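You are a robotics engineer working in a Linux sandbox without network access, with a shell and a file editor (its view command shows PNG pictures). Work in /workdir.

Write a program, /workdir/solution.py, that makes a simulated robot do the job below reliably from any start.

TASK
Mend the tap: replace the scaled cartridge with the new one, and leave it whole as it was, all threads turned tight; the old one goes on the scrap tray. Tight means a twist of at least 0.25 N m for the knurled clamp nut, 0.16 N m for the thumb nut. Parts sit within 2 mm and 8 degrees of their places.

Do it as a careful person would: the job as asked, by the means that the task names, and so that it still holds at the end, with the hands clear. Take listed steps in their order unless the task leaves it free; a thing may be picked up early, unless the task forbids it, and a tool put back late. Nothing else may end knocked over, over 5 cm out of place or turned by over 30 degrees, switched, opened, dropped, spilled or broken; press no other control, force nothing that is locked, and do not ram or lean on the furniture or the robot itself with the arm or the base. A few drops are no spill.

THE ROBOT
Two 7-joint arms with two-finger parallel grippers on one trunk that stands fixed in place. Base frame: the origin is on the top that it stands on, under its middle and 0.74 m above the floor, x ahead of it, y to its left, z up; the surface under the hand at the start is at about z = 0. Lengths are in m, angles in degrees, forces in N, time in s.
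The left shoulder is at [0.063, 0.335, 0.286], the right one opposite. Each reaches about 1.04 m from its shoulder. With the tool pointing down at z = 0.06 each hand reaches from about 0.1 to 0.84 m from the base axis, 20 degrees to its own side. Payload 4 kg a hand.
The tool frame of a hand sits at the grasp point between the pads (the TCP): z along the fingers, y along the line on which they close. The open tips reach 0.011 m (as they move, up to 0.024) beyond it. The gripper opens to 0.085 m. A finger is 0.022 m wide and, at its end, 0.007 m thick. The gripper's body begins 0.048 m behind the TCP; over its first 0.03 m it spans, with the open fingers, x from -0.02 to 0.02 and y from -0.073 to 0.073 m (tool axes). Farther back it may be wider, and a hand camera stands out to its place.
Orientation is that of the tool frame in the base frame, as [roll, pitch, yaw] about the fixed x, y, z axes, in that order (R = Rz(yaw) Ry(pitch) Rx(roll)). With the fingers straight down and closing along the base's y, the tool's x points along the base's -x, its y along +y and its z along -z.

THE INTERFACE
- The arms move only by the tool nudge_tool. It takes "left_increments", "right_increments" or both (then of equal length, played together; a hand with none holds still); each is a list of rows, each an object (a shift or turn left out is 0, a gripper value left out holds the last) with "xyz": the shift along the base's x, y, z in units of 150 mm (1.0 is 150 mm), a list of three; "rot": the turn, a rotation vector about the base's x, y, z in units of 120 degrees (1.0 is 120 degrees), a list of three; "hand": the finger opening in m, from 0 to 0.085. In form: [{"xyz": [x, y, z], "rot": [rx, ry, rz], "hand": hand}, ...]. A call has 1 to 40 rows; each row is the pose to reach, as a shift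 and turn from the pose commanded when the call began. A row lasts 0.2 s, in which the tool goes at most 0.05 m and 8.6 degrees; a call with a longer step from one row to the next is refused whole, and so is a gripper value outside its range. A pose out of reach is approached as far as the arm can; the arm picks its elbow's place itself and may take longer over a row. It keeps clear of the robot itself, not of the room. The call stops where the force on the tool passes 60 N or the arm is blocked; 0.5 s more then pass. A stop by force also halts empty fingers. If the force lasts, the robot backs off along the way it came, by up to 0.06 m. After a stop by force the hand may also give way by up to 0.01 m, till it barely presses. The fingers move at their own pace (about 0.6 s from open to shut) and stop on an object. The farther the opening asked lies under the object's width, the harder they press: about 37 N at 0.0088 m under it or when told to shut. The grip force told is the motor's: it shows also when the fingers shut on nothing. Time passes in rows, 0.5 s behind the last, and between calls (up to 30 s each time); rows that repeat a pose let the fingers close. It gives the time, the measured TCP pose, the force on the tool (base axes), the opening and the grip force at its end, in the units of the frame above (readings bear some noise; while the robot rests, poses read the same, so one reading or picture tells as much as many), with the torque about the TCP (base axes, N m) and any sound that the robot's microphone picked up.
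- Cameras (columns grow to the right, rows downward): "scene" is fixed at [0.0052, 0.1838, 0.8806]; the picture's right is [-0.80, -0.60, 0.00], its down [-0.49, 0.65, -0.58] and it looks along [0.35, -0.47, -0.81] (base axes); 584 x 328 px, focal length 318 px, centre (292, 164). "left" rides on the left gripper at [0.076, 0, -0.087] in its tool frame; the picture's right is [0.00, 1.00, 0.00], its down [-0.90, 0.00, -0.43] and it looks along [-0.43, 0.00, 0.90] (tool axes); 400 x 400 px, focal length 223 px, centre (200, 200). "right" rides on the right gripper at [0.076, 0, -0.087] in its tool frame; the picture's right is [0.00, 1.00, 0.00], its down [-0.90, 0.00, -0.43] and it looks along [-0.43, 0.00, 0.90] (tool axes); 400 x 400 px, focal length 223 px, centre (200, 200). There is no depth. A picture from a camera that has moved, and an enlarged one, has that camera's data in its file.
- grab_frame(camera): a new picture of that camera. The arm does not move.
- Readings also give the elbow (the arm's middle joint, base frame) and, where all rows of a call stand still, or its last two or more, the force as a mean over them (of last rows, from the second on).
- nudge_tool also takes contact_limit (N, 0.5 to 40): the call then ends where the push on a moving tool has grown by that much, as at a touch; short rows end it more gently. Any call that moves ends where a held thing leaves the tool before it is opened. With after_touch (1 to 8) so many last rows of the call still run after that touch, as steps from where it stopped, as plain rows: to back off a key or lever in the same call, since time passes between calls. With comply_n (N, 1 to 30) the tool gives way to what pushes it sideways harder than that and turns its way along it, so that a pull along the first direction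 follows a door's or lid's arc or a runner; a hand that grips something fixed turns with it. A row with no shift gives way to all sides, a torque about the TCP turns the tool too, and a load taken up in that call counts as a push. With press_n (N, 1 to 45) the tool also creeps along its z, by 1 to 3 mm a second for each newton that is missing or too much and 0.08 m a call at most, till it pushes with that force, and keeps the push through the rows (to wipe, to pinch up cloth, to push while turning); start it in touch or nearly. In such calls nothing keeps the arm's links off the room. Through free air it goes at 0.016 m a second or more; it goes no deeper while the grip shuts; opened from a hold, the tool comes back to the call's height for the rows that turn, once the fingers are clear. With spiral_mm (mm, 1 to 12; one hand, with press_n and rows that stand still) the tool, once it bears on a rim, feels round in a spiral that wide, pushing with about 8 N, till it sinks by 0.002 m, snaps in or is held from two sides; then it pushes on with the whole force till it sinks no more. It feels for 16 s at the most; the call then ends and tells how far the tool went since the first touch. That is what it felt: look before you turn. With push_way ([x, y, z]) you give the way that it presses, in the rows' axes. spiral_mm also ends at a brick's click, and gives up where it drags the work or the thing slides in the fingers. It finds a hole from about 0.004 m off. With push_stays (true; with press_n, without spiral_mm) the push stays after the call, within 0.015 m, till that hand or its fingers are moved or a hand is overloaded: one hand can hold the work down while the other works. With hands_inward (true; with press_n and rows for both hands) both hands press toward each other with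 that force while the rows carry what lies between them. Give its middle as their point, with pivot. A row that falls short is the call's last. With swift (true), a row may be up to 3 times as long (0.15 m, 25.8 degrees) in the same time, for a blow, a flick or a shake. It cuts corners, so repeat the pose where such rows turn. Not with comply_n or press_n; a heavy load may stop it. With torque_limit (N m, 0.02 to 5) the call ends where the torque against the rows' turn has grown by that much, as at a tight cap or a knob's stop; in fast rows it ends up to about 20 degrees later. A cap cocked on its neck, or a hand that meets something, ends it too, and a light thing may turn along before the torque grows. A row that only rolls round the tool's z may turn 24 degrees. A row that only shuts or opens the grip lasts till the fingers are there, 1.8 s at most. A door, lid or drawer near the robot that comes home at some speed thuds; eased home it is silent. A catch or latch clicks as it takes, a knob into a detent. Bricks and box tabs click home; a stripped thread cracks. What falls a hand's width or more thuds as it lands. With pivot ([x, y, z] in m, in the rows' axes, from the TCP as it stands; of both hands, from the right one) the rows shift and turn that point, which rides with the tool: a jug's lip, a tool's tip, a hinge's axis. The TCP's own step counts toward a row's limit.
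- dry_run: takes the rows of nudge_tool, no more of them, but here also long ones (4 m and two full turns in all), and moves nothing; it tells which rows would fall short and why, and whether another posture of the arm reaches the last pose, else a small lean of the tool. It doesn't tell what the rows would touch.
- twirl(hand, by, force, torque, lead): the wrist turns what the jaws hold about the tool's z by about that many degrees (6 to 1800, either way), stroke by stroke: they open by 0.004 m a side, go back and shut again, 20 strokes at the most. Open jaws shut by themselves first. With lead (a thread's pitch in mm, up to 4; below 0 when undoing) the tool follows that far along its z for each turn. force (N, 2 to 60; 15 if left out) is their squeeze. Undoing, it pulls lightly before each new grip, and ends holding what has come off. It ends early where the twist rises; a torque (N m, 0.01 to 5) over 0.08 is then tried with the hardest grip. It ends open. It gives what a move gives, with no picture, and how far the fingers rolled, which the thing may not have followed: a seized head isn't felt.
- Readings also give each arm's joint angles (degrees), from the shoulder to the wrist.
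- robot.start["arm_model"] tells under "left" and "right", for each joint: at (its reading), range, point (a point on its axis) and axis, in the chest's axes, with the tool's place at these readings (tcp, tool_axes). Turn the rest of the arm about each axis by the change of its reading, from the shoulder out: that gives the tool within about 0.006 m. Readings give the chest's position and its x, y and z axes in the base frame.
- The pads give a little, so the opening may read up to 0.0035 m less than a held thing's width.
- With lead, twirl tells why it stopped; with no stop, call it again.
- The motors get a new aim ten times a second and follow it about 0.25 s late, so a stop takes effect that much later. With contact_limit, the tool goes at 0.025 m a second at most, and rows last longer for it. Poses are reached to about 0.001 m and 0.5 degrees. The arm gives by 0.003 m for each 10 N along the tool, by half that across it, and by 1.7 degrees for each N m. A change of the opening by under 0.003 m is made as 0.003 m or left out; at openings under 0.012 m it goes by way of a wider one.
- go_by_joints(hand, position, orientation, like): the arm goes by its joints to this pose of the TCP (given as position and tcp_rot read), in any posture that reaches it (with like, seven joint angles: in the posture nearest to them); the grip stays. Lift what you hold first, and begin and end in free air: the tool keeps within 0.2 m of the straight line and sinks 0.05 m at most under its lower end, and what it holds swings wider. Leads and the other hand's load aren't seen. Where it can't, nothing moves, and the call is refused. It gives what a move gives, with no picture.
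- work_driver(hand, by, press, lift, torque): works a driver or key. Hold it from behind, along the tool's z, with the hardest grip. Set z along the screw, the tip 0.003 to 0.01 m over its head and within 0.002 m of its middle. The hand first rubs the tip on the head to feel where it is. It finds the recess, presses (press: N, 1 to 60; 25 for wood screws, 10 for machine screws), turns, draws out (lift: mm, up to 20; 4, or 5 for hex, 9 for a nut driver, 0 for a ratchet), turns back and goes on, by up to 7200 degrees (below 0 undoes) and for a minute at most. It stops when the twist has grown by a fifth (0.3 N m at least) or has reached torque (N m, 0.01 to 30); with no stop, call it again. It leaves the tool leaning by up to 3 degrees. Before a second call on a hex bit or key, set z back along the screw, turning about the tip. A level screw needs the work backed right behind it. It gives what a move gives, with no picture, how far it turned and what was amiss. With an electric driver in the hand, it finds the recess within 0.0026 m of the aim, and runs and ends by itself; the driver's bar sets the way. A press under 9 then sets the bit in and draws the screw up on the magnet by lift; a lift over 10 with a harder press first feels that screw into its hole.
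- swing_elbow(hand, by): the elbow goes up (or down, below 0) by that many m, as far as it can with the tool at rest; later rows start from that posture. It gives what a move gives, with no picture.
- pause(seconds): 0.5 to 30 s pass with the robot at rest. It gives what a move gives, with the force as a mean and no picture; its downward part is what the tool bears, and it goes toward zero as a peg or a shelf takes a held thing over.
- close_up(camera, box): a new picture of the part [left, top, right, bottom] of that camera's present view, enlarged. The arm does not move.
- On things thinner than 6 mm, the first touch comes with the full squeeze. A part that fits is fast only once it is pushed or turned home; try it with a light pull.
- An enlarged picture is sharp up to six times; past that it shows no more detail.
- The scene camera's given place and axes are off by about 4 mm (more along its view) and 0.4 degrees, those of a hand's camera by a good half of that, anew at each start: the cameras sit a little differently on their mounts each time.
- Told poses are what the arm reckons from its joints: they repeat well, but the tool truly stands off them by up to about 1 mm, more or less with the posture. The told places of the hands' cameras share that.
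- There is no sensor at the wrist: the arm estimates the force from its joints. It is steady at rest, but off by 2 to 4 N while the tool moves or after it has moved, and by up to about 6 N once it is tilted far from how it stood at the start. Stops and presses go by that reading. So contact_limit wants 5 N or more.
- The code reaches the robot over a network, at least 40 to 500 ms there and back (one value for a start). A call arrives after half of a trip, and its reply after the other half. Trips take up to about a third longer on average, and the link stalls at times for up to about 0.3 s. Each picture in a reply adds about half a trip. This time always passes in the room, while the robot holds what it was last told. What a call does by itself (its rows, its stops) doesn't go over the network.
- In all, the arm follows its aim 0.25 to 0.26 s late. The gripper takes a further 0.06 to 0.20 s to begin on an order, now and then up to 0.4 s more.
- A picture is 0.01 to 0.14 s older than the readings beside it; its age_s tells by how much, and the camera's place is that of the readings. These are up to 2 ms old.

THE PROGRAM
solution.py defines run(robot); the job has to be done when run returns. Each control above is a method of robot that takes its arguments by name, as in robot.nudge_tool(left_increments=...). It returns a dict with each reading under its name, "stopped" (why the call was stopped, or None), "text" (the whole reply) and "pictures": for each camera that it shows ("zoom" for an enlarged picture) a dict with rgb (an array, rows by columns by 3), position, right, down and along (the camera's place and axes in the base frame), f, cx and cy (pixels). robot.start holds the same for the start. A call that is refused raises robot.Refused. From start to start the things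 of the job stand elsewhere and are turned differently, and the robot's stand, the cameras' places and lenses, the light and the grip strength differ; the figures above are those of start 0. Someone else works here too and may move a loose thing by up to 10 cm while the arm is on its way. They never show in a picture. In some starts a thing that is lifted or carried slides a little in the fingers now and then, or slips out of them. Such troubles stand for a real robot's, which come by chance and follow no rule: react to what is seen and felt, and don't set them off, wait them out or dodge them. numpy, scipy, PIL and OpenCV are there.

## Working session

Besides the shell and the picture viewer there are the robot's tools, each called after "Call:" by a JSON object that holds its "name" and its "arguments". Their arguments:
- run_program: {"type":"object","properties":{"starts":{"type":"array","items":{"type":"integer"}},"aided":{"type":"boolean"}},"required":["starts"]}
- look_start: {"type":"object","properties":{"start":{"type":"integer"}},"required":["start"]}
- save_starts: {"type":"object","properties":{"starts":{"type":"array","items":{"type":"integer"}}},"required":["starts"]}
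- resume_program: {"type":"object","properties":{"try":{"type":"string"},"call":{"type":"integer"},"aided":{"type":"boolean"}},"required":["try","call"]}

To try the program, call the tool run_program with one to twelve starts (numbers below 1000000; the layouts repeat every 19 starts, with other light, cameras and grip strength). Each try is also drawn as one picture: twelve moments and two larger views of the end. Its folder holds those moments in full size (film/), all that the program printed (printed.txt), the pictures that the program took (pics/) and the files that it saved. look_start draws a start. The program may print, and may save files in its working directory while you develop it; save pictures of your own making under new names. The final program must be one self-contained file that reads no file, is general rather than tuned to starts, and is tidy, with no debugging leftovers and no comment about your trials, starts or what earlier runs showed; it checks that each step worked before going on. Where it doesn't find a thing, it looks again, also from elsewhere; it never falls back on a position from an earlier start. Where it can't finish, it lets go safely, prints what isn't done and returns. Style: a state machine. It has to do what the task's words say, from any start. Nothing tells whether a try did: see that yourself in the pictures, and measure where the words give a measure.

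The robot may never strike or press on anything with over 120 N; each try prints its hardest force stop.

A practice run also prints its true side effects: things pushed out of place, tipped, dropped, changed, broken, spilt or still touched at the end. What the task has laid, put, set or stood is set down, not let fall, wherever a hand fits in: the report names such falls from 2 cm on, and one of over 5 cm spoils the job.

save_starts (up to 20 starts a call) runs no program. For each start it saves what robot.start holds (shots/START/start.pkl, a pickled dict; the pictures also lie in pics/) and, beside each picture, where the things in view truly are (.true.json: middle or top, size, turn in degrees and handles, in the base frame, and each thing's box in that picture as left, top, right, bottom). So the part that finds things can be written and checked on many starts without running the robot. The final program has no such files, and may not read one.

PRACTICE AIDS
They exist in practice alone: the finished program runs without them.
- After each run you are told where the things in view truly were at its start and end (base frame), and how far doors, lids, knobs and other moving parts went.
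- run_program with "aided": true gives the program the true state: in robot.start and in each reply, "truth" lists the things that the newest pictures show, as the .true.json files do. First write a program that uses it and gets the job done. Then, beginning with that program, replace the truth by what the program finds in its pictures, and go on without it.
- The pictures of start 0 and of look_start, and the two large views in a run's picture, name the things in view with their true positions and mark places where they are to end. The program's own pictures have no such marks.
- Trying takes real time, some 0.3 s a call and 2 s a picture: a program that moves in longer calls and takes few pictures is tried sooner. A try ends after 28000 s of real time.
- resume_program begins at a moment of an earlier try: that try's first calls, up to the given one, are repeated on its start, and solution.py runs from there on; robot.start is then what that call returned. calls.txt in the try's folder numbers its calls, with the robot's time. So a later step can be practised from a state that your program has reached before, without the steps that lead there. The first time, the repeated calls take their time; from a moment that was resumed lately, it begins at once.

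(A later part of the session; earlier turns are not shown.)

```bash
cd /workdir && cat src/60_job.py
```

```text
# ---------------------------------------------------------------- the job

CALIBRATION_VIEWS = (  # roll, tilt, distance, slant
    (110, 0, 0.18, -3), (90, 0, 0.23, 45), (50, 25, 0.27, 25), (0, 0, 0.18, 25), (0, 20, 0.2, -3),
    (-40, -15, 0.2, 25), (-70, 0, 0.18, -3), (-90, 0, 0.23, 45), (-130, 0, 0.18, 20))
SURVEY_LINES = (0.36, 0.44, 0.28)  # how far ahead the table is surveyed, one for each attempt
HANDY_REACH = 0.53  # from the shoulder to the tap
STROKE = 240.0  # of the wrist, to undo a nut
MOST_FAILURES, MOST_VISITS = 5, 16  # of one state with one part


class Repair(Fitter):
    """The state machine. Each state is a method that gives the state to follow, or None at the end."""

    def __init__(self, robot):
        super().__init__(robot)
        self.troubles = (Trouble, robot.Refused)
        self.part = None  # the part that the present state deals with
        self.loose = False  # whether the topmost part on the tap has yet to be fastened
        self.askew = None  # the pose of the topmost part, if it has to come off again
        self.regrip = False  # whether the held part is to be put down and taken anew
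        self.missing = {}  # the parts to look for, with where they were last
        self.failures, self.visits = Counter(), Counter()

    def run(self):
        state = self.find_tap
        while state:
            step = state.__name__, self.part
            self.visits[step] += state != self.recover
            if self.failures[step] >= MOST_FAILURES or self.visits[step] > MOST_VISITS:
                state = self.give_up
            try:
                if state not in (self.recover, self.give_up) and not self.held:
                    self.arm.untangle()
                state = state()
            except self.troubles as trouble:
                print(f"{step[0]}{f' ({self.part.name})' if self.part else ''}: {trouble}")
                self.failures[step] += 1
                state = self.recover

    def failed(self, state):
        return self.failures[state.__name__, self.part]

    def choose(self, state, part=None):
        self.part = part
        return state

    def next_state(self):
        """The state that the bench, as it is now, calls for."""
        bench, stack = self.bench, self.bench.stack
        if bench.tap is None:
            return self.choose(self.find_tap)
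        if not bench.charted:
            return self.choose(self.chart)
        wanted = first(MENDED[len(stack):]) if bench.in_scrap_tray(OLD_CARTRIDGE) else OLD_CARTRIDGE
        if self.held:
            ready = self.held is wanted and wanted in MENDED and not self.regrip
            return self.choose(self.set_on if ready else self.put_down, self.held)
        if self.missing:
            return self.choose(self.search, first(self.missing))
        if OLD_CARTRIDGE in stack or self.askew is not None:
            stray = first(part for part in COVERS
                          if part in bench.places and self.in_helpers_way(bench.places[part][:3, 3]))
            if stray and self.failures["take_off", stack[-1]] > self.visits["fetch", stray]:
                return self.choose(self.fetch, stray)
            return self.choose(self.take_off, stack[-1])
        if self.loose:
            return self.choose(self.fasten, stack[-1])
        return self.choose(self.fetch if wanted else self.inspect, wanted)

    def lose(self, part, last):
        """Note that a part is not known to be where it was."""
        self.missing[part] = last[:3, 3]
        self.bench.places.pop(part, None)
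        if part in self.bench.stack:
            self.bench.stack.remove(part)
            self.askew, self.loose = None, False

    # ---- getting to know the bench

    def find_tap(self):
        self.rest(self.helper)
        views = self.survey(SURVEY_LINES[(self.visits["find_tap", None] - 1) % 3])
        frames = [frame for x, y in product((0.2, 0.4, 0.6), (-0.4, -0.2, 0, 0.2, 0.4))
                  for frame in yawed(pose((x, y, 0)), range(90, 270, 9))]
        for _, tap in distinct(hunt(views, WHOLE_TAP_SHAPE, frames, grid(0.1, 9 * MM), 6 * MM, 9, 16), 0.02)[:3]:
            near = apply(tap, DOTS.mean(0) + UP * LEVER.seat)
            self.travel(self.arm.drawn_in(self.arm.viewpoint(near, self.upright_tools(near)[0], 0.33)), within=0.02)
            if lever_dots(self.arm.look(near, 0.1), near) is not None:
                break
        else:
            raise Trouble("the tap was not found")
        frames = [frame @ pose((-0.22, 0, 0)) for frame in yawed(tap, range(-48, 49, 4))]
        score, leaflet = hunt(views, LEAFLET_SHAPE, frames, grid(0.16, 0.012), 8 * MM, 4)[0]
        if score > 0.2:
            self.bench.fixtures["leaflet"] = LEAFLET_SHAPE, leaflet
        self.arm, self.helper = sorted((self.arm, self.helper),
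                                       key=lambda arm: abs(norm(tap[:2, 3] - arm.shoulder[:2]) - HANDY_REACH))
        self.rest(self.helper)
        self.bench.tap = tap
        return self.calibrate

    def calibrate(self):
        """Find how the camera sits on its mount, from views of the lever's dots."""
        arm, bench = self.arm, self.bench
        near = apply(bench.seat(LEVER), DOTS.mean(0))
        sightings = []
        try:
            for roll, tilt, away, slant in CALIBRATION_VIEWS:
                tools = self.upright_tools(near, [roll + 7 * self.failed(self.calibrate)], [tilt])
                if self.go_look(near, tools, [slant], [away], OPEN):
                    view = arm.look(near, 0.07)
                    sightings += [(view, pixels) for pixels in [lever_dots(view, near)] if pixels is not None]
        finally:
            tap, bench.tap = bench.tap, None
        if len(sightings) < 4:
            raise Trouble("the dots on the lever were not found")
        correction, dots, misfit = camera_correction(sightings, near)
        if misfit > 0.4 * MM:
            raise Trouble("the views of the lever disagree")
        arm.correction, bench.tap = correction, shifted(tap, dots.mean(0) - near)
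        return self.next_state()

    def chart(self):
        """Find the trays and the bare parts of the table."""
        bench = self.bench
        views = self.survey(SURVEY_LINES[self.failed(self.chart) % 3])
        self.find_tray("spares tray", SPARES_TRAY_SHAPE, views, bench.top(), 0.3)
        if not self.find_tray("scrap tray", SCRAP_TRAY_SHAPE, views, bench.top(), 0.3):
            raise Trouble("the scrap tray was not found")
        bench.chart(views)
        if NEW_CARTRIDGE not in [self.held, *bench.stack, *bench.places, *self.missing]:
            self.lose(NEW_CARTRIDGE, bench.fixtures.get("spares tray", (None, bench.tap))[1])
        bench.charted = True
        return self.next_state()

    def search(self):
        """Look for a part: on the tap if it was last there, then on the table in ever wider circles."""
        part, bench, last = self.part, self.bench, self.missing[self.part]
        on_tap = 0, None
        if norm((last - bench.top())[:2]) < 0.06:
            self.locate_tap([], opening=OPEN)
            on_tap = self.measure(part)
        attempt = self.failed(self.search)
        tiles = sorted(grid(0.6, 0.2) + 0.07 * attempt * heading(45), key=norm)
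        spots = [spot for spot in last * (1, 1, 0) + np.array(tiles[:9 + 8 * attempt]) if spot[0] > -0.05]
        sightings = (sighting for spot in spots for sighting in self.look_round(part, spot))
        best = on_tap
        while best[0] < SURE and (sighting := first(sightings)):
            best = best_first([best, sighting])[0]
        if best[0] < max(FOUND - 0.03 * attempt, SEEN):
            bench.charted = False
            raise Trouble("it was not found")
        if best is on_tap:
            bench.stack.append(part)
            self.askew = best[1]
        else:
            bench.places[part] = best[1]
        del self.missing[part]
        return self.next_state()

    # ---- taking apart

    def take_off(self):
        part, arm, bench = self.part, self.arm, self.bench
        if self.askew is None:
            self.locate_tap(self.removal_grasps(part, bench.seat(part))[:1], opening=part.opening)
        place = bench.seat(part) if self.askew is None else self.askew
        tool = self.first_usable(part, self.removal_grasps(part, place), ["tap"])
        if tool is None:
            raise Trouble("the hand cannot get at it")
        try:
            self.reach_for(part, place, tool)
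            if part.pitch:
                arm.move(tool, within=0.5 * MM)
            self.close_on(part)
            grip = inverse(arm.tool) @ place
            if part.pitch:
                self.unscrew(part, tool)
            elif not self.comes_along():
                self.steady_tap()
            arm.move(shifted(arm.tool, UP * 0.02), step=2 * MM, within=5 * MM)
        except self.troubles:
            self.lose(part, place)
            raise
        self.askew, self.loose = None, False
        self.now_holding(part, grip)
        arm.rise(max((SPINDLE_TOP if bench.stack else COLLAR_TOP) + 0.012 - (arm.tool @ grip)[2, 3], 2 * MM), step=0.01)
        self.leave_tap()
        return self.next_state()

    def removal_grasps(self, part, place):
        """The grasps of a part on the tap, the best first."""
        if part is LEVER:
            return self.grasps(part, place, (-10, 0, 10, -20, 20))
        tools = self.grasps(part, place, [0])
        if part.pitch:
            return sorted(tools, key=lambda tool: abs(self.arm.roll(tool) + STROKE / 2))
        holds = list(islice(self.holding_poses(tools), self.failed(self.take_off) + 1))
        if not holds:
            return tools
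        gap = partial(gap_between, holds[-1])
        tools.sort(key=gap, reverse=True)
        if part is OLD_CARTRIDGE and not self.failed(self.take_off):
            for tilt in (0, 10, 20):
                tool = max(self.grasps(part, place, [tilt]), key=gap, default=None)
                if tool is not None and gap(tool) > MARGINS[0] and self.serves(part, inverse(tool) @ place):
                    return [tool] + tools
        return tools

    def serves(self, part, grip):
        """Whether a part that is gripped like this can be brought to its goal."""
        goal = self.scrap_pose(grip, ample=True) if part is OLD_CARTRIDGE else self.mounting_pose(part, grip)
        return goal is not None

    def unscrew(self, part, tool):
        """Turn the gripped nut back stroke by stroke, until a light pull takes it along."""
        arm = self.arm
        if self.askew is not None and self.comes_along():
            return
        for stroke in range(1, 14):
            if arm.twist(STROKE, 8, 0.7, part.pitch):
                raise Trouble("it turns too hard")
            if self.comes_along():
                return
            arm.set_fingers(part.opening)
            arm.move(shifted(tool, UP * min(stroke * STROKE / 360 * part.pitch * MM, part.ride)), within=0.5 * MM)
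            self.close_on(part)
        raise Trouble("it does not come off its thread")

    def put_down(self):
        """The old cartridge goes into the scrap tray, any other part onto bare table."""
        part, tool = self.part, None
        self.check_grip()
        lying = resting_tilt(part, self.grip)[0] > 0
        if part is LEVER and lying and not self.failed(self.turn_lever_over) % 2:
            if apply(inverse(self.grip), -UP)[0] > 0.5:
                return self.turn_lever_over
        if part is OLD_CARTRIDGE and (tool := self.scrap_pose(self.grip)) is not None:
            self.check_scrap_tray([tool])
            self.check_grip()
            tool = self.scrap_pose(self.grip)
        if tool is None and lying:
            tools = islice(self.parking_poses(part, self.grip), 100)
            tool = first(self.reachable(tool for tool in tools if self.can_right(part, tool @ self.grip)))
        if tool is None:
            tool = first(self.reachable(self.parking_poses(part, self.grip), 40))
        if tool is None or self.failed(self.put_down) % 2:
            self.bench.charted = False
        if tool is None:
            raise Trouble("there is no room to put it down")
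        self.touch_down(tool)
        self.regrip = False
        self.leave_lying()
        if not self.check_place(part, [self.arm.tool]):
            self.lose(part, self.bench.places[part])
        return self.next_state()

    # ---- putting together

    def fetch(self):
        part, bench = self.part, self.bench
        if part is LEVER and on_its_side(bench.places[part]):
            return self.tip_lever_over
        if (tool := self.fetching_grasp(part)) is None:
            return self.pull_out
        try:
            if not self.check_place(part, [tool], (5, 25)):
                raise Trouble("it is not where it was")
            if (tool := self.fetching_grasp(part)) is None:
                return self.pull_out
            self.reach_for(part, bench.places[part], tool)
            self.close_on(part)
        except self.troubles:
            self.lose(part, bench.places[part])
            raise
        self.now_holding(part, inverse(self.arm.tool) @ bench.places[part])
        self.arm.rise(0.04, step=0.015)
        return self.next_state()

    def fetching_grasp(self, part):
        """A grasp with which a part can be brought to its goal, or stood up, or at least be moved; else None."""
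        place = self.bench.places[part]
        tried = self.visits["fetch", part] - 1 if part is OLD_CARTRIDGE else 0
        tools = self.grasps(part, place, np.roll((0, 10, 20, 26, 35, -10, -20, -30, 45, 55, 63), -tried))
        if lean_of(place) < 45:
            usable = self.reachable(self.accessible(part, tools), 60)
            best = first(tool for tool in usable if self.serves(part, inverse(tool) @ place))
        else:
            best = self.first_usable(part, self.righting_grasps(part, place))
        return self.first_usable(part, tools) if best is None else best

    def pull_out(self):
        """Bring a part that is hemmed in out into the open."""
        part, arm = self.part, self.arm
        place = self.bench.places[part]
        self.lose(part, place)
        taken, tool = first(self.tight_grasps(part, place)) or (None, None)
        if tool is None:
            raise Trouble("the hand cannot get at it")
        local, grip = shifted(tool, -self.bench.floor(part.middle(place))), inverse(tool) @ place
        goals = (pose(spot, UP * turn) @ local for spot in self.parking_spots() for turn in ROLLS)
        goals = list(islice(self.accessible(taken, goals, margins=MARGINS[:1]), 100))
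        handy = (goal for goal in goals if self.can_right(part, goal @ grip))
        if (goal := first(chain(self.reachable(handy), self.reachable(goals)))) is None:
            raise Trouble("there is no room to put it down")
        self.reach_for(taken, place, tool)
        self.close_on(taken)
        try:
            arm.rise(0.06, step=0.01)
            self.travel(shifted(goal, UP * 0.06))
        finally:
            self.lose(part, arm.tool)
            arm.feel(at_height(arm.tool, 0), step=3 * MM)
        arm.set_fingers(taken.opening)
        arm.rise(0.06, step=0.015)
        return self.next_state()

    def tip_lever_over(self):
        """Push a lever that stands on its edge over onto its underside."""
        place, nothing = self.bench.places[LEVER], replace(LEVER, width=0, spare=0)
        way = -heading(bearing(place[:, 2]))
        point = place[:3, 3] - 0.032 * way + UP * (0.011 + PAD)
        tools = [pinch(nothing, point, bearing(way) + side, tilt)
                 for tilt, side in product((0, 25, -25), (90, -90, 0, 180))]
        tool = self.first_usable(nothing, tools, [LEVER])
        if tool is None:
            return self.pull_out
        self.travel(shifted(tool, UP * 0.03), 0.0)
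        self.lose(LEVER, place)
        if not self.arm.feel(tool, step=4 * MM):
            self.arm.feel(shifted(tool, 0.04 * way), step=3 * MM)
        self.arm.rise(0.05)
        return self.next_state()

    def turn_lever_over(self):
        """Swing a lever that is held upside down past the vertical, rest its hub on the table and lay it down."""
        facing = np.sign(self.grip[1, 1])
        point = apply(inverse(self.grip), UP * (tip_reach(LEVER.width) - PAD))
        flat = pose(turn=(0, LEVER.leans[0], 0))
        last_grip = inverse(pinch(LEVER, apply(flat, point), 90 + 90 * facing, 0, -1)) @ flat
        first_tilt = 78 if facing > 0 else -58
        raised = abs(wrap(upright_tilt(self.grip) - first_tilt)) + LEVER.leans[0]
        hinge = pose((-0.0194, 0, 0))
        for last in islice(self.parking_poses(LEVER, last_grip), 60):
            place = at_height(last @ last_grip @ hinge, 0)
            arc = [pinch(LEVER, apply(place @ pose(turn=(0, -raised * share, 0)) @ inverse(hinge), point),
                         azimuth_of(last), first_tilt * share, 2 * MM) for share in np.linspace(1, 0, 25)]
            if all(self.has_access(LEVER, tool, MARGINS[1]) for tool in arc[::8]) and self.arm.reaches(*arc[::8]):
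                break
        else:
            raise Trouble("there is no room to turn it over")
        self.touch_down(arc[0])
        self.arm.follow(arc[1:], contact_limit=30)
        self.grip, self.regrip = last_grip, False
        self.lose(LEVER, self.arm.tool @ last_grip)
        self.let_go()
        return self.next_state()

    def set_on(self):
        part, arm, bench = self.part, self.arm, self.bench
        tool = self.mounting_pose(part, self.grip)
        if tool is not None:
            self.locate_tap([tool], (2,))
            self.check_grip()
            tool = self.mounting_pose(part, self.grip)
        self.regrip = tool is None or self.failed(self.set_on) % 2 == 1
        if tool is None:
            return self.next_state()
        above = shifted(tool, UP * ((SPINDLE_TOP if bench.stack else COLLAR_TOP) + 7 * MM - part.seat - part.ride))
        self.travel(shifted(above, UP * 0.012))
        arm.move(above, within=0.25 * MM)
        arm.feel(shifted(tool, -UP * (part.ride + 3 * MM)))
        if arm.tool[2, 3] - tool[2, 3] > 2.5 * MM:
            arm.press(12, spiral_mm=3)
        if arm.tool[2, 3] - tool[2, 3] > 2.5 * MM:
            raise Trouble("it does not go on")
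        if part.push_fit:
            arm.press(15)
        bench.stack.append(part)
        self.loose, self.regrip = True, False
        self.let_go()
        return self.next_state()

    def fasten(self):
        """Screw or press the topmost part home, and see that it is there."""
        part, seat = self.part, self.bench.seat(self.part)
        if self.failed(self.fasten):
            self.locate_tap([], opening=OPEN)
            seat = self.bench.seat(part)
        try:
            if part.pitch:
                self.screw_down(part, seat)
            elif part is DOME:
                self.press_home(seat)
            score, place = self.measure(part)
            off = inverse(seat) @ place
            if score < SEEN or off[2, 3] > 1.5 * MM or lean_of(off) > 6 or (part.keyed and abs(yaw_of(off)) > 6):
                raise Trouble("it is not home")
        except self.troubles:
            self.lose(part, seat)
            raise
        self.loose = False
        return self.next_state()

    def screw_down(self, part, seat):
        arm = self.arm
        tool = pinch(part, apply(seat, part.grip + UP * PAD), arm.bearing_to(seat[:3, 3]) + 80, 0)
        self.reach_for(part, shifted(seat, UP * part.ride), shifted(tool, UP * part.ride))
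        stops = 0
        for _ in range(8):
            stopped = arm.call("twirl", hand=arm.name, by=540, lead=part.pitch, force=30, torque=part.torque)
            stops = stops + 1 if "torque" in stopped else 0
            arm.move(shifted(tool, UP * np.clip(arm.tool[2, 3] - tool[2, 3], 0, part.ride)), within=0.5 * MM)
            if stopped:
                self.close_on(part)
                tight = arm.twist(-10, 0.35, part.torque) or stops == 4  # a weak grip slips on a tight nut
                arm.set_fingers(part.opening)
                if tight:
                    return arm.rise(0.05, step=0.015)
        raise Trouble("it does not get tight")

    def press_home(self, seat):
        """Press the dome down with a finger tip on either side of the spindle."""
        arm, opening = self.arm, 0.0215
        tool = tool_pose(apply(seat, UP * (DOME.height + tip_reach(opening))), azimuth_of(arm.tool))
        self.travel(shifted(tool, UP * 0.04), opening, within=0.4 * MM)
        arm.feel(shifted(tool, -UP * 3 * MM), step=3 * MM)
        if arm.miss(tool) < 6 * MM:
            arm.press(45)
        arm.set_fingers(0.04)
        arm.rise(0.045, step=0.015)

    # ---- the end, and trouble

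    def inspect(self):
        """See that the old cartridge is still in the scrap tray, and clear the hands."""
        self.check_scrap_tray([])
        if not self.check_place(OLD_CARTRIDGE, []):
            self.lose(OLD_CARTRIDGE, self.bench.places[OLD_CARTRIDGE])
        if not self.bench.in_scrap_tray(OLD_CARTRIDGE):
            return self.next_state()
        self.rest(self.arm)
        print("The tap is mended.")
        return None

    def recover(self):
        """Get the hands clear after a step has failed."""
        arm = self.arm
        if self.held and not arm.least_opening:
            self.lose(self.held, arm.tool @ self.grip)
            self.held, self.regrip = None, False
        if not self.held:
            arm.set_fingers(max(arm.opening, self.part.opening) if self.part else OPEN)
        self.leave_tap()
        over_tap = self.bench.tap is not None and norm((arm.tool[:3, 3] - self.bench.top())[:2]) < 0.06
        lift = (0.225 if over_tap else 0.1) - arm.tool[2, 3]
        if lift > 0:
            arm.follow(arm.route([shifted(arm.tool, UP * lift)], 6 * MM))
        arm.untangle()
        return self.next_state()

    def give_up(self):
        """Put down what is held, clear the hands and tell what is left to do."""
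        def park():
            if self.held and (tool := first(self.reachable(self.parking_poses(self.held, self.grip)))) is not None:
                self.touch_down(tool)
                self.leave_lying()

        def set_down_here():
            if self.held and self.arm.feel(at_height(self.arm.tool, 0), step=4 * MM):
                self.let_go()

        for step in (self.leave_tap, park, park, set_down_here, partial(self.rest, self.arm)):
            with suppress(*self.troubles):
                step()
        stack = [] if OLD_CARTRIDGE in self.bench.stack else self.bench.stack
        fitted = len(stack) - (self.loose or self.askew is not None) if stack else 0
        undone = [f"fit the {part.name}" for part in MENDED[fitted:]]
        if not self.bench.in_scrap_tray(OLD_CARTRIDGE):
            undone.insert(0, "bring the scaled cartridge to the scrap tray")
        print("Not done:", "; ".join(undone) or "the last check")


def run(robot):
    Repair(robot).run()
```

```bash
cd /workdir && cat src/50_skills.py
```

```text
# ---------------------------------------------------------------- seeing and handling

SEEN, FOUND, SURE = 0.24, 0.32, 0.42  # scores of fits: to confirm a place, to find a lost part, to look no further
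MARGINS = (0.012, 0.005, 0.001)
SQUEEZES = np.array([(4, 12), (1, 12), (1, 6), (-1, 6), (-3, 6)]) * MM  # margin round the hand, spare opening
ROLLS = sorted(range(-140, 141, 20), key=abs)
LEAST_TILT, MOST_TILT = -40, 66  # of a hand whose tips are at the table
MOST_TRIALS = 10  # of poses that are checked for reach before one is chosen
PAD = 0.008  # from the finger tips to the middle of the grip


def pinch(part, point, azimuth, tilt, lowest=0.0):
    """The tool pose with the middle of the grip at a point, or so far over it that the tips stay above a height."""
    tool = tool_pose(point, azimuth, tilt)
    tool = at_height(tool, max(point[2], lowest + PAD * abs(tool[2, 2]) + 0.011 * abs(tool[2, 0])))
    return tool @ pose(UP * (PAD - tip_reach(part.width)))


def upright_tilt(grip):
    """The tool's tilt at which a held part is upright."""
    return bearing([-grip[2, 2], grip[0, 2]])


def squared(part, grip):
    """A part's pose in the tool frame after the flat pads have closed on it."""
    pitched = pose(turn=(0, -upright_tilt(grip), 0)) @ FLIP
    spin = yaw_of(inverse(pitched) @ grip)
    if part is LEVER:
        spin = 180 * round(spin / 180)
    return shifted(pitched @ pose(turn=UP * spin), grip[:3, 3] * (1, 0, 1))


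def resting_tilt(part, grip):
    """The most upright way in which the hand can lay a held part down: its index in part.leans, and the tool's tilt."""
    senses = [np.sign(grip[1, 1])] if part is LEVER else [1, -1]
    options = [(index, wrap(upright_tilt(grip) + sense * lean))
               for index, lean in enumerate(part.leans) for sense in senses]
    index, tilt = min(options, key=lambda option: abs(option[1] - np.clip(option[1], LEAST_TILT - 6, MOST_TILT + 6)))
    return index, float(np.clip(tilt, LEAST_TILT, MOST_TILT))


def lift_to_clear(part, place, tool):
    """How far the hand has to rise for its tips to be well above a part."""
    return part.levels(place).max() + 0.018 - apply(tool, hand_points(part.width, 0))[:, 2].min()


def gap_between(hold, tool):
    """How close the working hand comes to the helping one."""
    return KDTree(apply(hold, hand_points(OPEN, 0))).query(apply(tool, hand_points(0.06, 0)))[0].min()


def backed_off(tool):
    return shifted(tool, UP * 0.08 + 0.06 * heading(azimuth_of(tool)))


def first(options):
    return next(iter(options), None)


def varied(tools, apart):
    """These poses without those that are close to an earlier one."""
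    kept = []
    for tool in tools:
        if all(distance(tool, other) > apart for other in kept):
            kept.append(tool)
            yield tool


class Fitter:
    """The robot's skills: looking for things, and taking them from one place to another."""

    def __init__(self, robot):
        arms = [Arm(robot, name) for name in ("left", "right")]
        self.arm, self.helper = sorted(arms, key=lambda arm: abs(arm.tool[1, 3]))
        self.bench = Bench()
        self.bench.fixtures.update({arm.name: (ARM_BASE_SHAPE, pose(arm.shoulder * (1, 1, 0))) for arm in arms})
        self.held, self.grip = None, None  # the part in the fingers and its pose in the tool frame
        self.steadying = False
        self.vain_grasps = []  # those that have been tried since the fingers last closed on something

    # ---- getting about

    def way_to(self, goal, opening, arm):
        """Poses that lead to a goal over whatever is in the way, or None if the arm cannot go there."""
        points = hand_points(max(arm.opening, opening or 0), 0.014)
        if self.held and arm is self.arm:
            load = apply(self.grip, self.held.shape.points[::6])
            points = np.vstack([points] + [load + (x, y, 0.014) for x, y in product((-0.012, 0.012), repeat=2)])

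        def blocked(tool):
            placed = apply(arm.drawn_in(tool), points)
            return placed[:, 2].min() < 0 or self.bench.blocks(placed, ("left", "right")).any()

        def lifted(way):
            heights = []
            for tool in way:
                while tool[2, 3] < 0.4 and blocked(tool):
                    tool = shifted(tool, UP * 0.015)
                heights.append(tool[2, 3])
            lifts = np.array(heights) - [tool[2, 3] for tool in way]
            heights = np.maximum(heights, ndimage.maximum_filter1d(np.where(lifts > 0, heights, 0), 3))
            return [arm.drawn_in(at_height(tool, height)) for tool, height in zip(way, heights)] + [goal]

        return first(filter(arm.can_go, (lifted([arm.tool, *way]) for way in arm.ways(goal))))

    def travel(self, goal, opening=None, within=3 * MM, arm=None):
        arm = arm or self.arm
        way = self.way_to(goal, opening, arm)
        if way is None:
            raise Trouble(f"the {arm.name} arm finds no way")
        arm.move(*way, opening=opening, within=within)

    def rest(self, arm):
        side = np.sign(arm.shoulder[1])
        goal = tool_pose((0.11, side * 0.7, 0.3), side * 20)
        aside = np.array([0.42, side * 0.48, 0.34])
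        if arm.miss(goal) > 0.02:
            roll = np.clip(arm.azimuth - arm.bearing_to(aside), -130, 130)
            self.travel(tool_pose(aside, arm.bearing_to(aside) + roll), within=0.02, arm=arm)
            self.travel(goal, None if arm.least_opening else OPEN, within=0.02, arm=arm)

    def upright_tools(self, point, rolls=ROLLS, tilts=(0, 20, 40, -20)):
        return [tool_pose(point, self.arm.bearing_to(point) + roll, tilt) for tilt in tilts for roll in rolls]

    def go_look(self, target, tools, slants=(25,), distances=(0.18, 0.22, 0.27, 0.33), opening=None):
        """Bring the camera before a point, with the tool turned like the first of these poses that will do."""
        if not self.held:
            self.arm.untangle()
        clearance = UP * (0.045 if self.held else 0.02)
        goals = (self.arm.viewpoint(target, *how) for how in product(tools, distances, slants))
        goals = (goal for goal in goals
                 if self.arm.suits(goal) and self.bench.has_room(shifted(goal, -clearance), OPEN, 0.01))
        ways = (self.way_to(goal, opening, self.arm) for goal in islice(varied(goals, 0.035), MOST_TRIALS))
        if way := first(filter(None, ways)):
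            self.arm.move(*way, opening=opening)
        return bool(way)

    # ---- looking

    def survey(self, ahead=0.36):
        """Whole pictures of the table from three places."""
        views = []
        for across in np.sign(self.arm.shoulder[1]) * np.array([0.22, 0.03, -0.16]):
            tool = self.arm.drawn_in(tool_pose((ahead, across, 0.37), 0))
            self.travel(tool, None if self.held else OPEN, within=0.02)
            views.append(self.arm.look())
        return views

    def two_views(self, target, size):
        """Enlarged pictures of a point from both sides, as far as the arm gets there."""
        nearer = np.copysign((70, 40, 100, 10), self.arm.roll(self.arm.tool))
        return [self.arm.look(target, size) for rolls in (nearer, -nearer)
                if self.go_look(target, self.upright_tools(target, rolls), (25, 45, 0), opening=OPEN)]

    def find_tray(self, name, shape, views, around, reach):
        spots = around * (1, 1, 0) + grid(reach - 0.1, 0.2)
        frames = [frame for spot in spots for frame in yawed(pose(spot), range(0, 180, 12))]
        score, frame = hunt(views, shape, frames, grid(0.11, 9 * MM), 6 * MM, 12)[0]
        if score > 0.2:
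            self.bench.fixtures[name] = shape, frame
        return score > 0.2

    def check_scrap_tray(self, tools):
        spot = self.bench.fixtures["scrap tray"][1][:3, 3]
        self.go_look(spot, tools + self.upright_tools(spot), (4,), (0.27, 0.32, 0.37))
        if not self.find_tray("scrap tray", SCRAP_TRAY_SHAPE, [self.arm.look()], spot, 0.1):
            self.bench.charted = False
            raise Trouble("the scrap tray is not where it was")

    def check_tap(self):
        """Locate the tap's board and then its top from where the hand is; tells how many of the two were seen."""
        bench = self.bench
        frames = yawed(bench.tap, (-8, -4, 0, 4, 8))
        score, board = hunt([self.arm.look()], BOARD_SHAPE, frames, grid(0.02, 4 * MM), 3 * MM, 4, 3)[0]
        if score < SEEN:
            return 0
        bench.tap = board
        view = self.arm.look(bench.top(), 0.085)
        score, tap = fit([view], assembled(bench.stack[-3:]), [board], grid(5 * MM, MM), SLIDE)
        if score < 0.2:
            return 1
        bench.tap = tap
        return 2

    def locate_tap(self, tools, slants=(25,), opening=None):
        """Locate the tap from close by, and look for it anew if it has been moved."""
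        for enough in (2, 1):
            top = self.bench.top()
            in_view = self.go_look(top, tools + self.upright_tools(top), slants, opening=opening)
            if in_view and self.check_tap() >= enough:
                return
            frames = yawed(self.bench.tap, range(-60, 61, 6))
            self.bench.tap = hunt(self.survey(), BOARD_SHAPE, frames, grid(0.15, 7.5 * MM), 5 * MM, 6)[0][1]
        raise Trouble("the tap is not where it was")

    def check_grip(self):
        """See how the held part sits between the fingers."""
        part, tool = self.held, self.arm.tool
        place = tool @ self.grip
        view = self.arm.look(apply(place, UP * part.height / 2), max(0.065, 1.5 * part.height, 1.7 * part.width))
        forward, sideways, along = tool[:3, :3].T
        across = unit(np.cross(part.middle(place) - view.eye, sideways))
        settling = shifts(sideways) + (turns(place[:3, 2]) if part.keyed else [])
        unmoved = fit([view], part.shape, [place], grid(1.5 * MM, 0.5 * MM, across, sideways),
                      shifts(across) + settling, 0.4 * MM)
        pivot = tool @ pose(UP * (tip_reach(part.width) - PAD))
        frames = [pivot @ pose(turn=(0, pitch, 0)) @ inverse(pivot) @ unmoved[1] for pitch in range(-30, 31, 5)]
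        slid = fit([view], part.shape, frames, grid(0.014, MM, forward, along),
                   shifts(forward, along) + turns(sideways) + settling)
        score, place = best_first([unmoved, slid])[0]
        if score > SEEN:
            self.grip = inverse(tool) @ place

    def check_place(self, part, tools, slants=(25,)):
        """Tells whether a part still lies about where it should, and notes just where."""
        place = self.bench.places[part]
        middle = part.middle(place)
        self.go_look(middle, tools + self.upright_tools(middle), slants, opening=part.opening)
        view = self.arm.look(middle, 0.13 if part is LEVER else 0.085)
        score, place = fit([view], part.shape, yawed(place, range(-8, 9, 4)), grid(0.012, MM))
        if score > SEEN:
            self.bench.places[part] = turned_to_key([view], part, place)
        return score > SEEN

    def measure(self, part):
        """(score, pose) of a part on top of the tap, seen from two sides."""
        seat = self.bench.seat(part)
        below = assembled(other for other in self.bench.stack if other is not part)
        seated = replace(part, shape=part.shape + Shape(solids=below.moved(pose(-UP * part.seat)).solids))
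        views = self.two_views(apply(seat, UP * (0.6 * part.height + 0.005)), 0.095)
        frames = [shifted(seat, UP * raised) for raised in np.arange(0, 0.03, 1.5 * MM)]
        straight = fit(views, seated.shape, frames, grid(5 * MM, MM), FREE if part.keyed else FREE[:5])
        if straight[0] > FOUND:
            return straight
        offsets = np.vstack([grid(0.036, 4 * MM) + UP * raised for raised in np.arange(0, 0.032, 4 * MM)])
        toppled = scan(views, part.shape, part.lies(seat[:3, 3], 20, range(10, 180, 20)), offsets, 2 * MM, 3)
        leaning = [fit_leaning(views, seated, frame) for _, frame in [straight, *toppled]]
        return best_first([straight] + [each for each in leaning if norm((each[1] - seat)[:3, 3]) < 0.06])[0]

    def examine(self, part, middle):
        """(score, pose) of a part that lies anyhow near a point, seen from two sides."""
        views = self.two_views(middle, 0.15 if part is LEVER else 0.11)
        spot = self.bench.floor(middle)
        score, place = fit_fallen(views, part, spot, self.bench.floor(spot + grid(0.024, 3 * MM)) - spot)
        return score * min(1, 0.75 * len(views)), turned_to_key(views, part, place)

    def look_round(self, part, around):
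        """(score, pose) of whatever looks like a part within 0.12 m of a point, the likeliest first."""
        if not self.go_look(around, self.upright_tools(around), (10, 35), (0.3, 0.36, 0.42), OPEN):
            return
        view = self.arm.look(around, 0.38 if part is LEVER else 0.3)
        if part is LEVER:  # any straight edge looks like its handle
            view.ignored = self.bench.explained(view)
        spots = self.bench.open_spots(around, 0.12, view.eye)
        offsets = np.vstack([around, spots[view.shows(spots)]]) - around
        sightings = hunt([view], part.shape, part.lies(around, 10), offsets, 2.5 * MM, 10, 16)
        for score, place in distinct(sightings, 0.03)[:2]:
            if score > 0.18:
                score, place = self.examine(part, part.middle(place))
                if not self.bench.fills(part.middle(place)):
                    yield score, place

    # ---- choosing grasps and places

    def grasps(self, part, place, tilts):
        """Tool poses that grip a part across its width, however it lies."""
        lean = lean_of(place)
        point = apply(place, HANDLE_END if part is LEVER and lean > 90 else part.grip + UP * PAD)
        lowest = max(self.bench.floor(point)[2] + 1.5 * MM, apply(place, part.grip)[2] if lean < 45 else 0)
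        if part is LEVER or 15 < lean < 165:
            azimuths = bearing(place[:, 0 if part is LEVER else 2]) + np.array([180, 0])
        else:
            azimuths = self.arm.bearing_to(point) + np.array(ROLLS)
        tools = [pinch(part, point, azimuth, tilt, lowest) for tilt in tilts for azimuth in azimuths]
        if part is LEVER:
            tools = tools[::2] + tools[1::2]  # first those whose camera looks at the hub
        return [tool for tool in tools if self.arm.suits(tool)]

    def has_access(self, part, tool, margin, but=()):
        """Whether there is room for the hand to come down to this pose and open there."""
        way = (shifted(tool, UP * lift) for lift in (0, 0.025, 0.05))
        return all(self.arm.suits(each) and self.bench.has_room(each, part.opening, margin, (part, *but))
                   for each in way)

    def reachable(self, tools, most=MOST_TRIALS):
        """Those among the first of these poses to which the arm can come down."""
        tools = (tool for tool in tools if all(distance(tool, other) > 0.015 for other in self.vain_grasps))
        tools = islice(varied(tools, 4 * MM), most)
        return (tool for tool in tools if self.arm.reaches(shifted(tool, UP * 0.05), tool))

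    def accessible(self, part, tools, but=(), margins=MARGINS):
        """Those of these poses at which the hand has room, the ones with ample room first."""
        return (tool for margin in margins for tool in tools if self.has_access(part, tool, margin, but))

    def first_usable(self, part, tools, but=(), margins=MARGINS):
        return first(self.reachable(self.accessible(part, tools, but, margins)))

    def laying(self, part, grip, spot, rolls=ROLLS):
        """Tool poses that lay a held part down over a spot, as upright as the grip allows."""
        tool = tool_pose(spot, 0, resting_tilt(part, grip)[1])
        tool = part.laid(tool @ grip, np.zeros(3)) @ inverse(grip)
        tool = shifted(tool, UP * max(0, 0.5 * MM - apply(tool, hand_points(part.width, 0))[:, 2].min()))
        return [pose(spot, UP * (self.arm.bearing_to(spot) + roll)) @ tool for roll in rolls]

    def scrap_pose(self, grip, ample=False):
        """A tool pose that lays the old cartridge into the scrap tray, with ample room or at all, or None."""
        offsets = np.array(sorted(grid(1, 1) * (1, 0.65, 0), key=norm)) * (0.014 if ample else 0.024)
        spots = apply(self.bench.fixtures["scrap tray"][1], offsets + UP * TRAY_FLOOR)
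        tools = [tool for spot in spots for tool in self.laying(OLD_CARTRIDGE, grip, spot, ROLLS[:11])]
        return self.first_usable(OLD_CARTRIDGE, tools, margins=MARGINS[:1] if ample else MARGINS)

    def mounting_pose(self, part, grip):
        """A tool pose that sets a part on the tap, or None."""
        seat = self.bench.seat(part, part.ride)
        tools = [frame @ inverse(grip) for frame in yawed(seat, [0] if part.keyed else range(0, 360, 20))]
        tools = sorted(tools, key=lambda tool: abs(self.arm.roll(tool) - 40)) if abs(upright_tilt(grip)) < 28 else []
        return self.first_usable(part, tools, ["tap"])

    def parking_spots(self):
        """Spots of bare table, first those with room round them and not far from the tap."""
        room = self.bench.elbow_room()
        span = norm((GROUND - self.arm.shoulder)[..., :2])
        cost = (norm(GROUND - self.bench.tap[:3, 3]) - 6 * np.minimum(room, 0.085)
                + 3 * np.maximum(np.abs(span - 0.45) - 0.13, 0) + 8 * np.maximum(0.2 - GROUND[..., 0], 0))
        cost[self.in_helpers_way(GROUND)] += 1
        cost[room < 0.025] = np.inf
        for _ in range(120):
            if np.isfinite(cost.min()):
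                spot = GROUND[np.unravel_index(cost.argmin(), cost.shape)]
                cost[norm(GROUND - spot) < 0.025] = np.inf
                yield spot

    def parking_poses(self, part, grip):
        """Tool poses that lay a part on bare table."""
        room = self.bench.elbow_room()
        hand, load = hand_points(part.opening, 0), apply(grip, part.shape.points)

        def room_at(points):
            return read_chart(room, points[points[:, 2] < 0.04]).min(initial=1)

        for spot in self.parking_spots():
            for tool in self.laying(part, grip, spot):
                over_bare_table = room_at(apply(tool, load)) > 0.012 and room_at(apply(tool, hand)) > 0
                if over_bare_table and self.has_access(part, tool, MARGINS[0]):
                    yield tool

    def tight_grasps(self, part, place):
        """(the part as it is taken, tool pose) for a part that is hemmed in: as usual, by its ends or by its hub."""
        tilts = (0, 15, -15, 30, -30, 45)
        middle = apply(place, UP * part.height / 2)
        lowest = max(self.bench.floor(middle)[2], part.levels(place).min()) + 3 * MM
        ways = [(part, self.grasps(part, place, tilts))]
        if on_its_side(place) or part is LEVER:
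            by_ends, by_hub = (part.height, 2, (90, -90)), (HUB_WIDTH, 0, (0, 180, 35, -35, 145, -145))
            width, axis, sides = by_ends if on_its_side(place) else by_hub
            taken = replace(part, width=width)
            ways.append((taken, [pinch(taken, middle, bearing(place[:, axis]) + side, tilt, lowest)
                                 for tilt, side in product(tilts, sides)]))
        for (margin, spare), (taken, tools) in product(SQUEEZES, ways):
            taken = replace(taken, spare=spare)
            yield from ((taken, tool) for tool in self.reachable(self.accessible(taken, tools, [part], [margin])))

    def can_right(self, part, place):
        return first(self.accessible(part, self.righting_grasps(part, place), margins=MARGINS[:1])) is not None

    def righting_grasps(self, part, place):
        """Grasps of a fallen part after which it can be laid down more upright."""
        if part is LEVER:
            return [tool for tool in self.grasps(part, place, (60, 52, -36)) if tool[:3, 2] @ place[:3, 0] < 0]
        now = np.abs(np.array(part.leans) - lean_of(place)).argmin()
        return [tool for tool in self.grasps(part, place, (0, -15, 15, -30, 30, -37, -24, 45, 60, 53))
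                if resting_tilt(part, inverse(tool) @ place)[0] < now]

    def in_helpers_way(self, points):
        """Which points lie near the tap, on the side from which the other hand comes."""
        offsets = (points - self.bench.tap[:3, 3]) * (1, 1, 0)
        return (offsets @ self.bench.tap[:3, 1] * self.helpers_side() > 0.01) & (norm(offsets) < 0.25)

    def helpers_side(self):
        return np.sign((self.helper.shoulder - self.arm.shoulder) @ self.bench.tap[:3, 1])

    def holding_poses(self, grasps):
        """The other hand's poses for pressing the board down, with a finger on either side of the tap's body."""
        tap = self.bench.tap
        for margin, tilt, angle in product(MARGINS, (-38, -32), (60, 50, 70, 40, 80, 30, 90, 105, 120)):
            azimuth = yaw_of(tap) + self.helpers_side() * (180 - angle)
            spot = tap[:3, 3] + 0.022 * heading(azimuth) + UP * BOARD_TOP
            hold = tool_pose(spot, azimuth, tilt) @ pose((-0.011, 0, -0.011))
            room = (self.bench.has_room(each, OPEN, margin, ["tap"]) for each in (hold, backed_off(hold)))
            if self.helper.suits(hold) and all(room) and any(gap_between(hold, tool) > margin for tool in grasps):
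                yield hold

    # ---- gripping and letting go

    def reach_for(self, part, place, tool):
        """Bring the open fingers down round a part."""
        self.vain_grasps.append(tool)
        self.travel(shifted(tool, UP * lift_to_clear(part, place, tool)), part.opening, within=0.6 * MM)
        if self.arm.feel(tool, step=4 * MM) and self.arm.miss(tool) > 3.5 * MM:
            raise Trouble("the hand met something on its way down")

    def close_on(self, part):
        self.arm.set_fingers(0.0)
        if abs(self.arm.opening - part.width) > 4 * MM:
            raise Trouble("the fingers did not close on it")
        self.arm.least_opening = part.width - 6 * MM
        self.vain_grasps = []

    def comes_along(self):
        """Pull lightly on what the fingers grip; tells whether it follows."""
        before = self.arm.force[2]
        resisted = self.arm.feel(shifted(self.arm.tool, UP * 0.01), step=0.8 * MM)
        return not resisted and self.arm.force[2] > min(before, 0) - 8

    def now_holding(self, part, grip):
        self.held, self.grip = part, squared(part, grip)
        self.bench.places.pop(part, None)
        if part in self.bench.stack:
            self.bench.stack.remove(part)

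    def let_go(self):
        """Open the fingers and lift them off the part."""
        part, arm = self.held, self.arm
        self.held = None
        if on_its_side(arm.tool @ self.grip):
            arm.set_fingers(part.width + 4 * MM)
        arm.set_fingers(part.opening)
        arm.rise(lift_to_clear(part, arm.tool @ self.grip, arm.tool), step=0.015)

    def touch_down(self, tool):
        """Lower the held part till it meets the top that it should meet at this pose."""
        self.travel(shifted(tool, UP * 0.04))
        early = self.arm.feel(shifted(tool, UP * 8 * MM), step=4 * MM)
        if early or not self.arm.feel(shifted(tool, -UP * 0.012), step=1.5 * MM):
            self.bench.uneven |= norm((GROUND - tool[:3, 3])[..., :2]) < 0.05
            raise Trouble("it touched down too early" if early else "it did not touch down")

    def leave_lying(self):
        place = self.arm.tool @ self.grip
        self.bench.places[self.held] = self.held.laid(place, self.bench.floor(self.held.middle(place)))
        self.let_go()

    def steady_tap(self):
        """Press the tap's board down with the other hand."""
        self.helper.untangle()
        holds = islice(self.holding_poses([self.arm.tool]), 2 * MOST_TRIALS)
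        tool = first(hold for hold in holds if self.helper.reaches(backed_off(hold), hold))
        if tool is None:
            raise Trouble("the other hand cannot get at the board")
        self.steadying = True
        self.travel(backed_off(tool), OPEN, arm=self.helper)
        with suppress(self.helper.robot.Refused):
            self.helper.call("swing_elbow", hand=self.helper.name, by=0.15)
        self.helper.move(shifted(tool, UP * 0.012), step=0.02)
        if not self.helper.feel(shifted(tool, -UP * 0.008)) or self.helper.miss(tool) > 7 * MM:
            raise Trouble("the other hand did not meet the board")
        self.helper.press(40, push_stays=True)

    def leave_tap(self):
        if self.steadying:
            self.steadying = False
            hold = self.helper.tool
            self.helper.move(shifted(hold, UP * 0.012), backed_off(hold), step=0.02, within=0.025)
            self.rest(self.helper)
```

```bash
cd /workdir && cat src/22_fit.py && cat mk.py lg.sh
```

```text
# ---------------------------------------------------------------- fitting shapes to pictures

def seen_outline(view, shape, frame, every=1):
    """The points of a shape's outline that a view shows, with their normals in the picture."""
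    points, tangents = shape.outline(view.eye_in(frame), every)
    points, tangents = apply(frame, points), tangents @ frame[:3, :3].T
    pixels, per_mm = view.project(points), MM * view.scale(frame[:3, 3])
    along = view.project(points + tangents * MM) - pixels
    seen = np.flatnonzero(view.shows(points) & (norm(along) > 0.2 * per_mm))
    cells = np.round(pixels[seen] / (0.9 * every * per_mm)) @ (1, 10000)
    seen = seen[np.unique(cells, return_index=True)[1]]  # edges that fall on each other count once
    return points[seen], unit(along[seen, ::-1] * (1, -1))


def match(views, shape, frame, offsets=np.zeros((1, 3)), slack=0.2 * MM, every=1):
    """How well the views show the shape at each of these offsets from a pose, from 0 to 1."""
    edges, count, colours = np.zeros(len(offsets)), 50 / every, []
    for view in views:
        points, normals = seen_outline(view, shape, frame, every)
        if not len(points):
            continue
        nx, ny = normals.T
        found = sample(view.edge_field(slack * view.scale(points.mean(0))), view.project(points + offsets[:, None]))
        edges += found[..., 0] @ (nx * nx - ny * ny) + found[..., 1] @ (2 * nx * ny)
        count += len(points)
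        for name, patch in shape.paints:
            patch = apply(frame, patch[shape.unhidden(patch, view.eye_in(frame))])
            patch = patch[view.shows(patch)]
            if len(patch) > 2:
                colours.append(sample(view.colour(name), view.project(patch + offsets[:, None])).mean(1))
    return edges / count * (0.5 + 0.5 * ramp(np.mean(colours, axis=0), 0.05, 0.5) if colours else 1)


def grid(reach, pitch, along=(1, 0, 0), across=(0, 1, 0)):
    """Offsets on a square grid along two directions."""
    steps = np.arange(-round(reach / pitch), round(reach / pitch) + 1) * pitch
    return (steps[:, None, None] * np.array(along) + steps[:, None] * np.array(across)).reshape(-1, 3)


def turned_by(frame, turn):
    """A pose turned about its own origin by a rotation vector in base axes."""
    return pose(frame[:3, 3], turn) @ shifted(frame, -frame[:3, 3])


def yawed(frame, angles):
    return [turned_by(frame, UP * angle) for angle in angles]


def best_first(found):
    return sorted(found, key=lambda item: -item[0])


def distinct(found, apart):
    """Those of the (score, pose) pairs that are not close to a better one."""
    kept = []
    for score, frame in best_first(found):
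        if all(norm((frame - other)[:3, 3]) > apart for _, other in kept):
            kept.append((score, frame))
    return kept


def scan(views, shape, frames, offsets, slack, count):
    """The best few (score, pose) among these poses shifted by these offsets."""
    found = []
    for frame in frames:
        scores = match(views, shape, frame, offsets, slack, every=3)
        for _ in range(min(count, 3)):
            best = scores.argmax()
            found.append((scores[best], shifted(frame, offsets[best])))
            scores[norm(offsets - offsets[best]) < 3 * slack] = -1
    return best_first(found)[:count]


def refine(views, shape, frame, freedoms):
    """Pull a shape onto the edges near it; gives (score, pose).

    Each freedom is a shift in mm and a turn in degrees about the shape's origin, in base axes.
    """
    freedoms = np.array(freedoms, float)
    for reach in np.array([1.0, 0.7, 0.5, 0.35, 0.25, 0.25]) * MM:
        rows, gaps, weights = [], [], []
        for view in views:
            points, normals = seen_outline(view, shape, frame)
            if len(points) < 40:
                continue
            scale = view.scale(points.mean(0))
            width = max(reach * scale, 1.0)
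            steps = np.arange(-2 * width - 1, 2 * width + 1, 0.25)
            pixels = view.project(points)
            places = pixels[:, None] + steps[:, None] * normals[:, None]
            gx, gy = (sample(gradient, places) for gradient in view.gradients())
            nx, ny = normals.T[..., None, None]
            slope = ndimage.gaussian_filter1d(norm(gx * nx + gy * ny) - norm(gy * nx - gx * ny), 2, axis=1)
            peaks = (slope[:, 1:-1] >= slope[:, :-2]) & (slope[:, 1:-1] > slope[:, 2:])
            merit = peaks * np.log1p(np.maximum(slope[:, 1:-1], 0) / 4) * np.exp(-0.5 * (steps[1:-1] / width) ** 2)
            moves = freedoms[:, None, :3] * MM + np.cross(np.radians(freedoms[:, None, 3:]), points - frame[:3, 3])
            rows.append(((view.project(points + moves) - pixels) * normals).sum(-1).T / width)
            gaps.append(steps[1:-1][merit.argmax(1)] / width)
            weights.append(np.minimum(merit.max(1), 1.5))
        if not rows:
            return 0.0, frame
        rows, gaps, weights = np.vstack(rows), np.concatenate(gaps), np.concatenate(weights)
        step = np.zeros(len(freedoms))
        for _ in range(5):
            weighted = rows.T * weights / (1 + 4 * (gaps - rows @ step) ** 2)
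            step = np.linalg.solve(weighted @ rows + 0.05 * np.eye(len(step)), weighted @ gaps)
        change = step @ freedoms
        frame = shifted(turned_by(frame, change[3:]), change[:3] * MM)
    return float(match(views, shape, frame)[0]), frame


def shifts(*directions):
    return [np.r_[direction, 0, 0, 0] for direction in directions]


def turns(*axes):
    return [np.r_[0, 0, 0, axis] for axis in axes]


FREE = np.eye(6)
SLIDE, SLIDE_AND_TURN = FREE[:2], FREE[[0, 1, 5]]


def fit(views, shape, frames, offsets, freedoms=SLIDE_AND_TURN, slack=0.8 * MM):
    """The best (score, pose) of a shape near these poses."""
    rough = scan(views, shape, frames, offsets, slack, 4)
    return best_first(refine(views, shape, frame, freedoms) for _, frame in rough)[0]


def hunt(views, shape, frames, offsets, slack, yaw_step, count=8):
    """Likely (score, pose) of a shape near these poses shifted by these offsets, best first."""
    found = []
    for _, frame in scan(views, shape, frames, offsets, slack, count):
        for part in (2, 4):
            frames = yawed(frame, np.array([-0.5, 0, 0.5]) * yaw_step / part * 1.4)
            frame = scan(views, shape, frames, grid(4 * slack / part, slack / part), slack / part, 1)[0][1]
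        found.append(refine(views, shape, frame, SLIDE_AND_TURN))
    return best_first(found)


def fit_leaning(views, part, frame):
    """The best (score, pose) of a part that may lean any way from a rough pose."""
    middle = pose(part.middle(pose()))
    for step, slack in ((20, 2 * MM), (14, 1.6 * MM), (9, 1.2 * MM), (5, 0.8 * MM)):
        frames = [frame @ middle @ pose(turn=turn) @ inverse(middle) for turn in grid(step, step)]
        offsets = np.array(list(product(range(-3, 4), repeat=3))) * 1.3 * slack
        frame = scan(views, part.shape, frames, offsets, slack, 1)[0][1]
    return fit(views, part.shape, spun(part, frame), grid(MM, MM), FREE)


def fit_fallen(views, part, spot, offsets):
    """The best (score, pose) of a part that rests anyhow near a spot: flat, or propped up on something."""
    rough = hunt(views, part.shape, part.lies(spot, 12), offsets, 2 * MM, 12)[0][1]
    flat = fit(views, part.shape, spun(part, rough), grid(MM, MM), FREE[[0, 1, 2, 5]])
    propped = scan(views, part.shape, part.lies(spot, 20, range(-10, 200, 20)), offsets, 2 * MM, 3)
    for score, frame in best_first(fit_leaning(views, part, frame) for _, frame in [flat, *propped]):
        if score > 1.15 * flat[0] and -4 * MM < part.levels(frame).min() < spot[2] + offsets[:, 2].max() + 0.012:
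            return score, frame
    return flat


def turned_to_key(views, part, frame):
    """A part's pose; for the new cartridge, spun so that its square spindle fits and its key is where red shows."""
    def redness(candidate):
        total = 0.0
        for view in views:
            points = apply(candidate, KEY_FACE.points[part.shape.unhidden(KEY_FACE.points, view.eye_in(candidate))])
            total += (sample(view.colour("red"), view.project(points[view.shows(points)])) - 0.35).sum()
        return total

    if part is not NEW_CARTRIDGE:
        return frame
    frames = [frame @ pose(turn=UP * spin) for spin in range(-42, 43, 6)]
    frame = fit(views, part.shape, frames, grid(0, MM), turns(frame[:3, 2]), 0.4 * MM)[1]
    return max((frame @ pose(turn=UP * spin) for spin in (0, 90, -90, 180)), key=redness)


def spun(part, frame):
    return [frame @ pose(turn=UP * spin) for spin in (range(0, 360, 8) if part.keyed else [0])]


import sys,glob,base64,zlib
s=''.join(open(f).read() for f in sorted(glob.glob('/workdir/src/*.py')))
a=sys.argv[1:]
if a[:1]!=['final']:
    s+=open('/workdir/dev/hook.py').read()
    for x in a:
        if x.endswith('.py'): s+=open(x).read()
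    a=[x for x in a if not x.endswith('.py')]
    if a: s+='\nRESUME=(%s,%r)\n'%(a[1],base64.b64encode(zlib.compress(open('/workdir/runs/%s/s%s.pkl'%tuple(a[:2]),'rb').read())))
compile(s,'s','exec');open('/workdir/solution.py','w').write(s)
cut -c1-200 /workdir/runs/$1/log.txt | sed 's/stopped in row [0-9]* ([a-z]* hand): the force on the tool changed.*/TOUCH/; s/  */ /g; s/(.contact_limit., 7.0)/feel/; s/ nudge//; s/(.lead., [-0-9.]*) //; s/.fingers rolled.: //' | grep -v '^ *\(File\|~\|state =\|return\|try\)'
```

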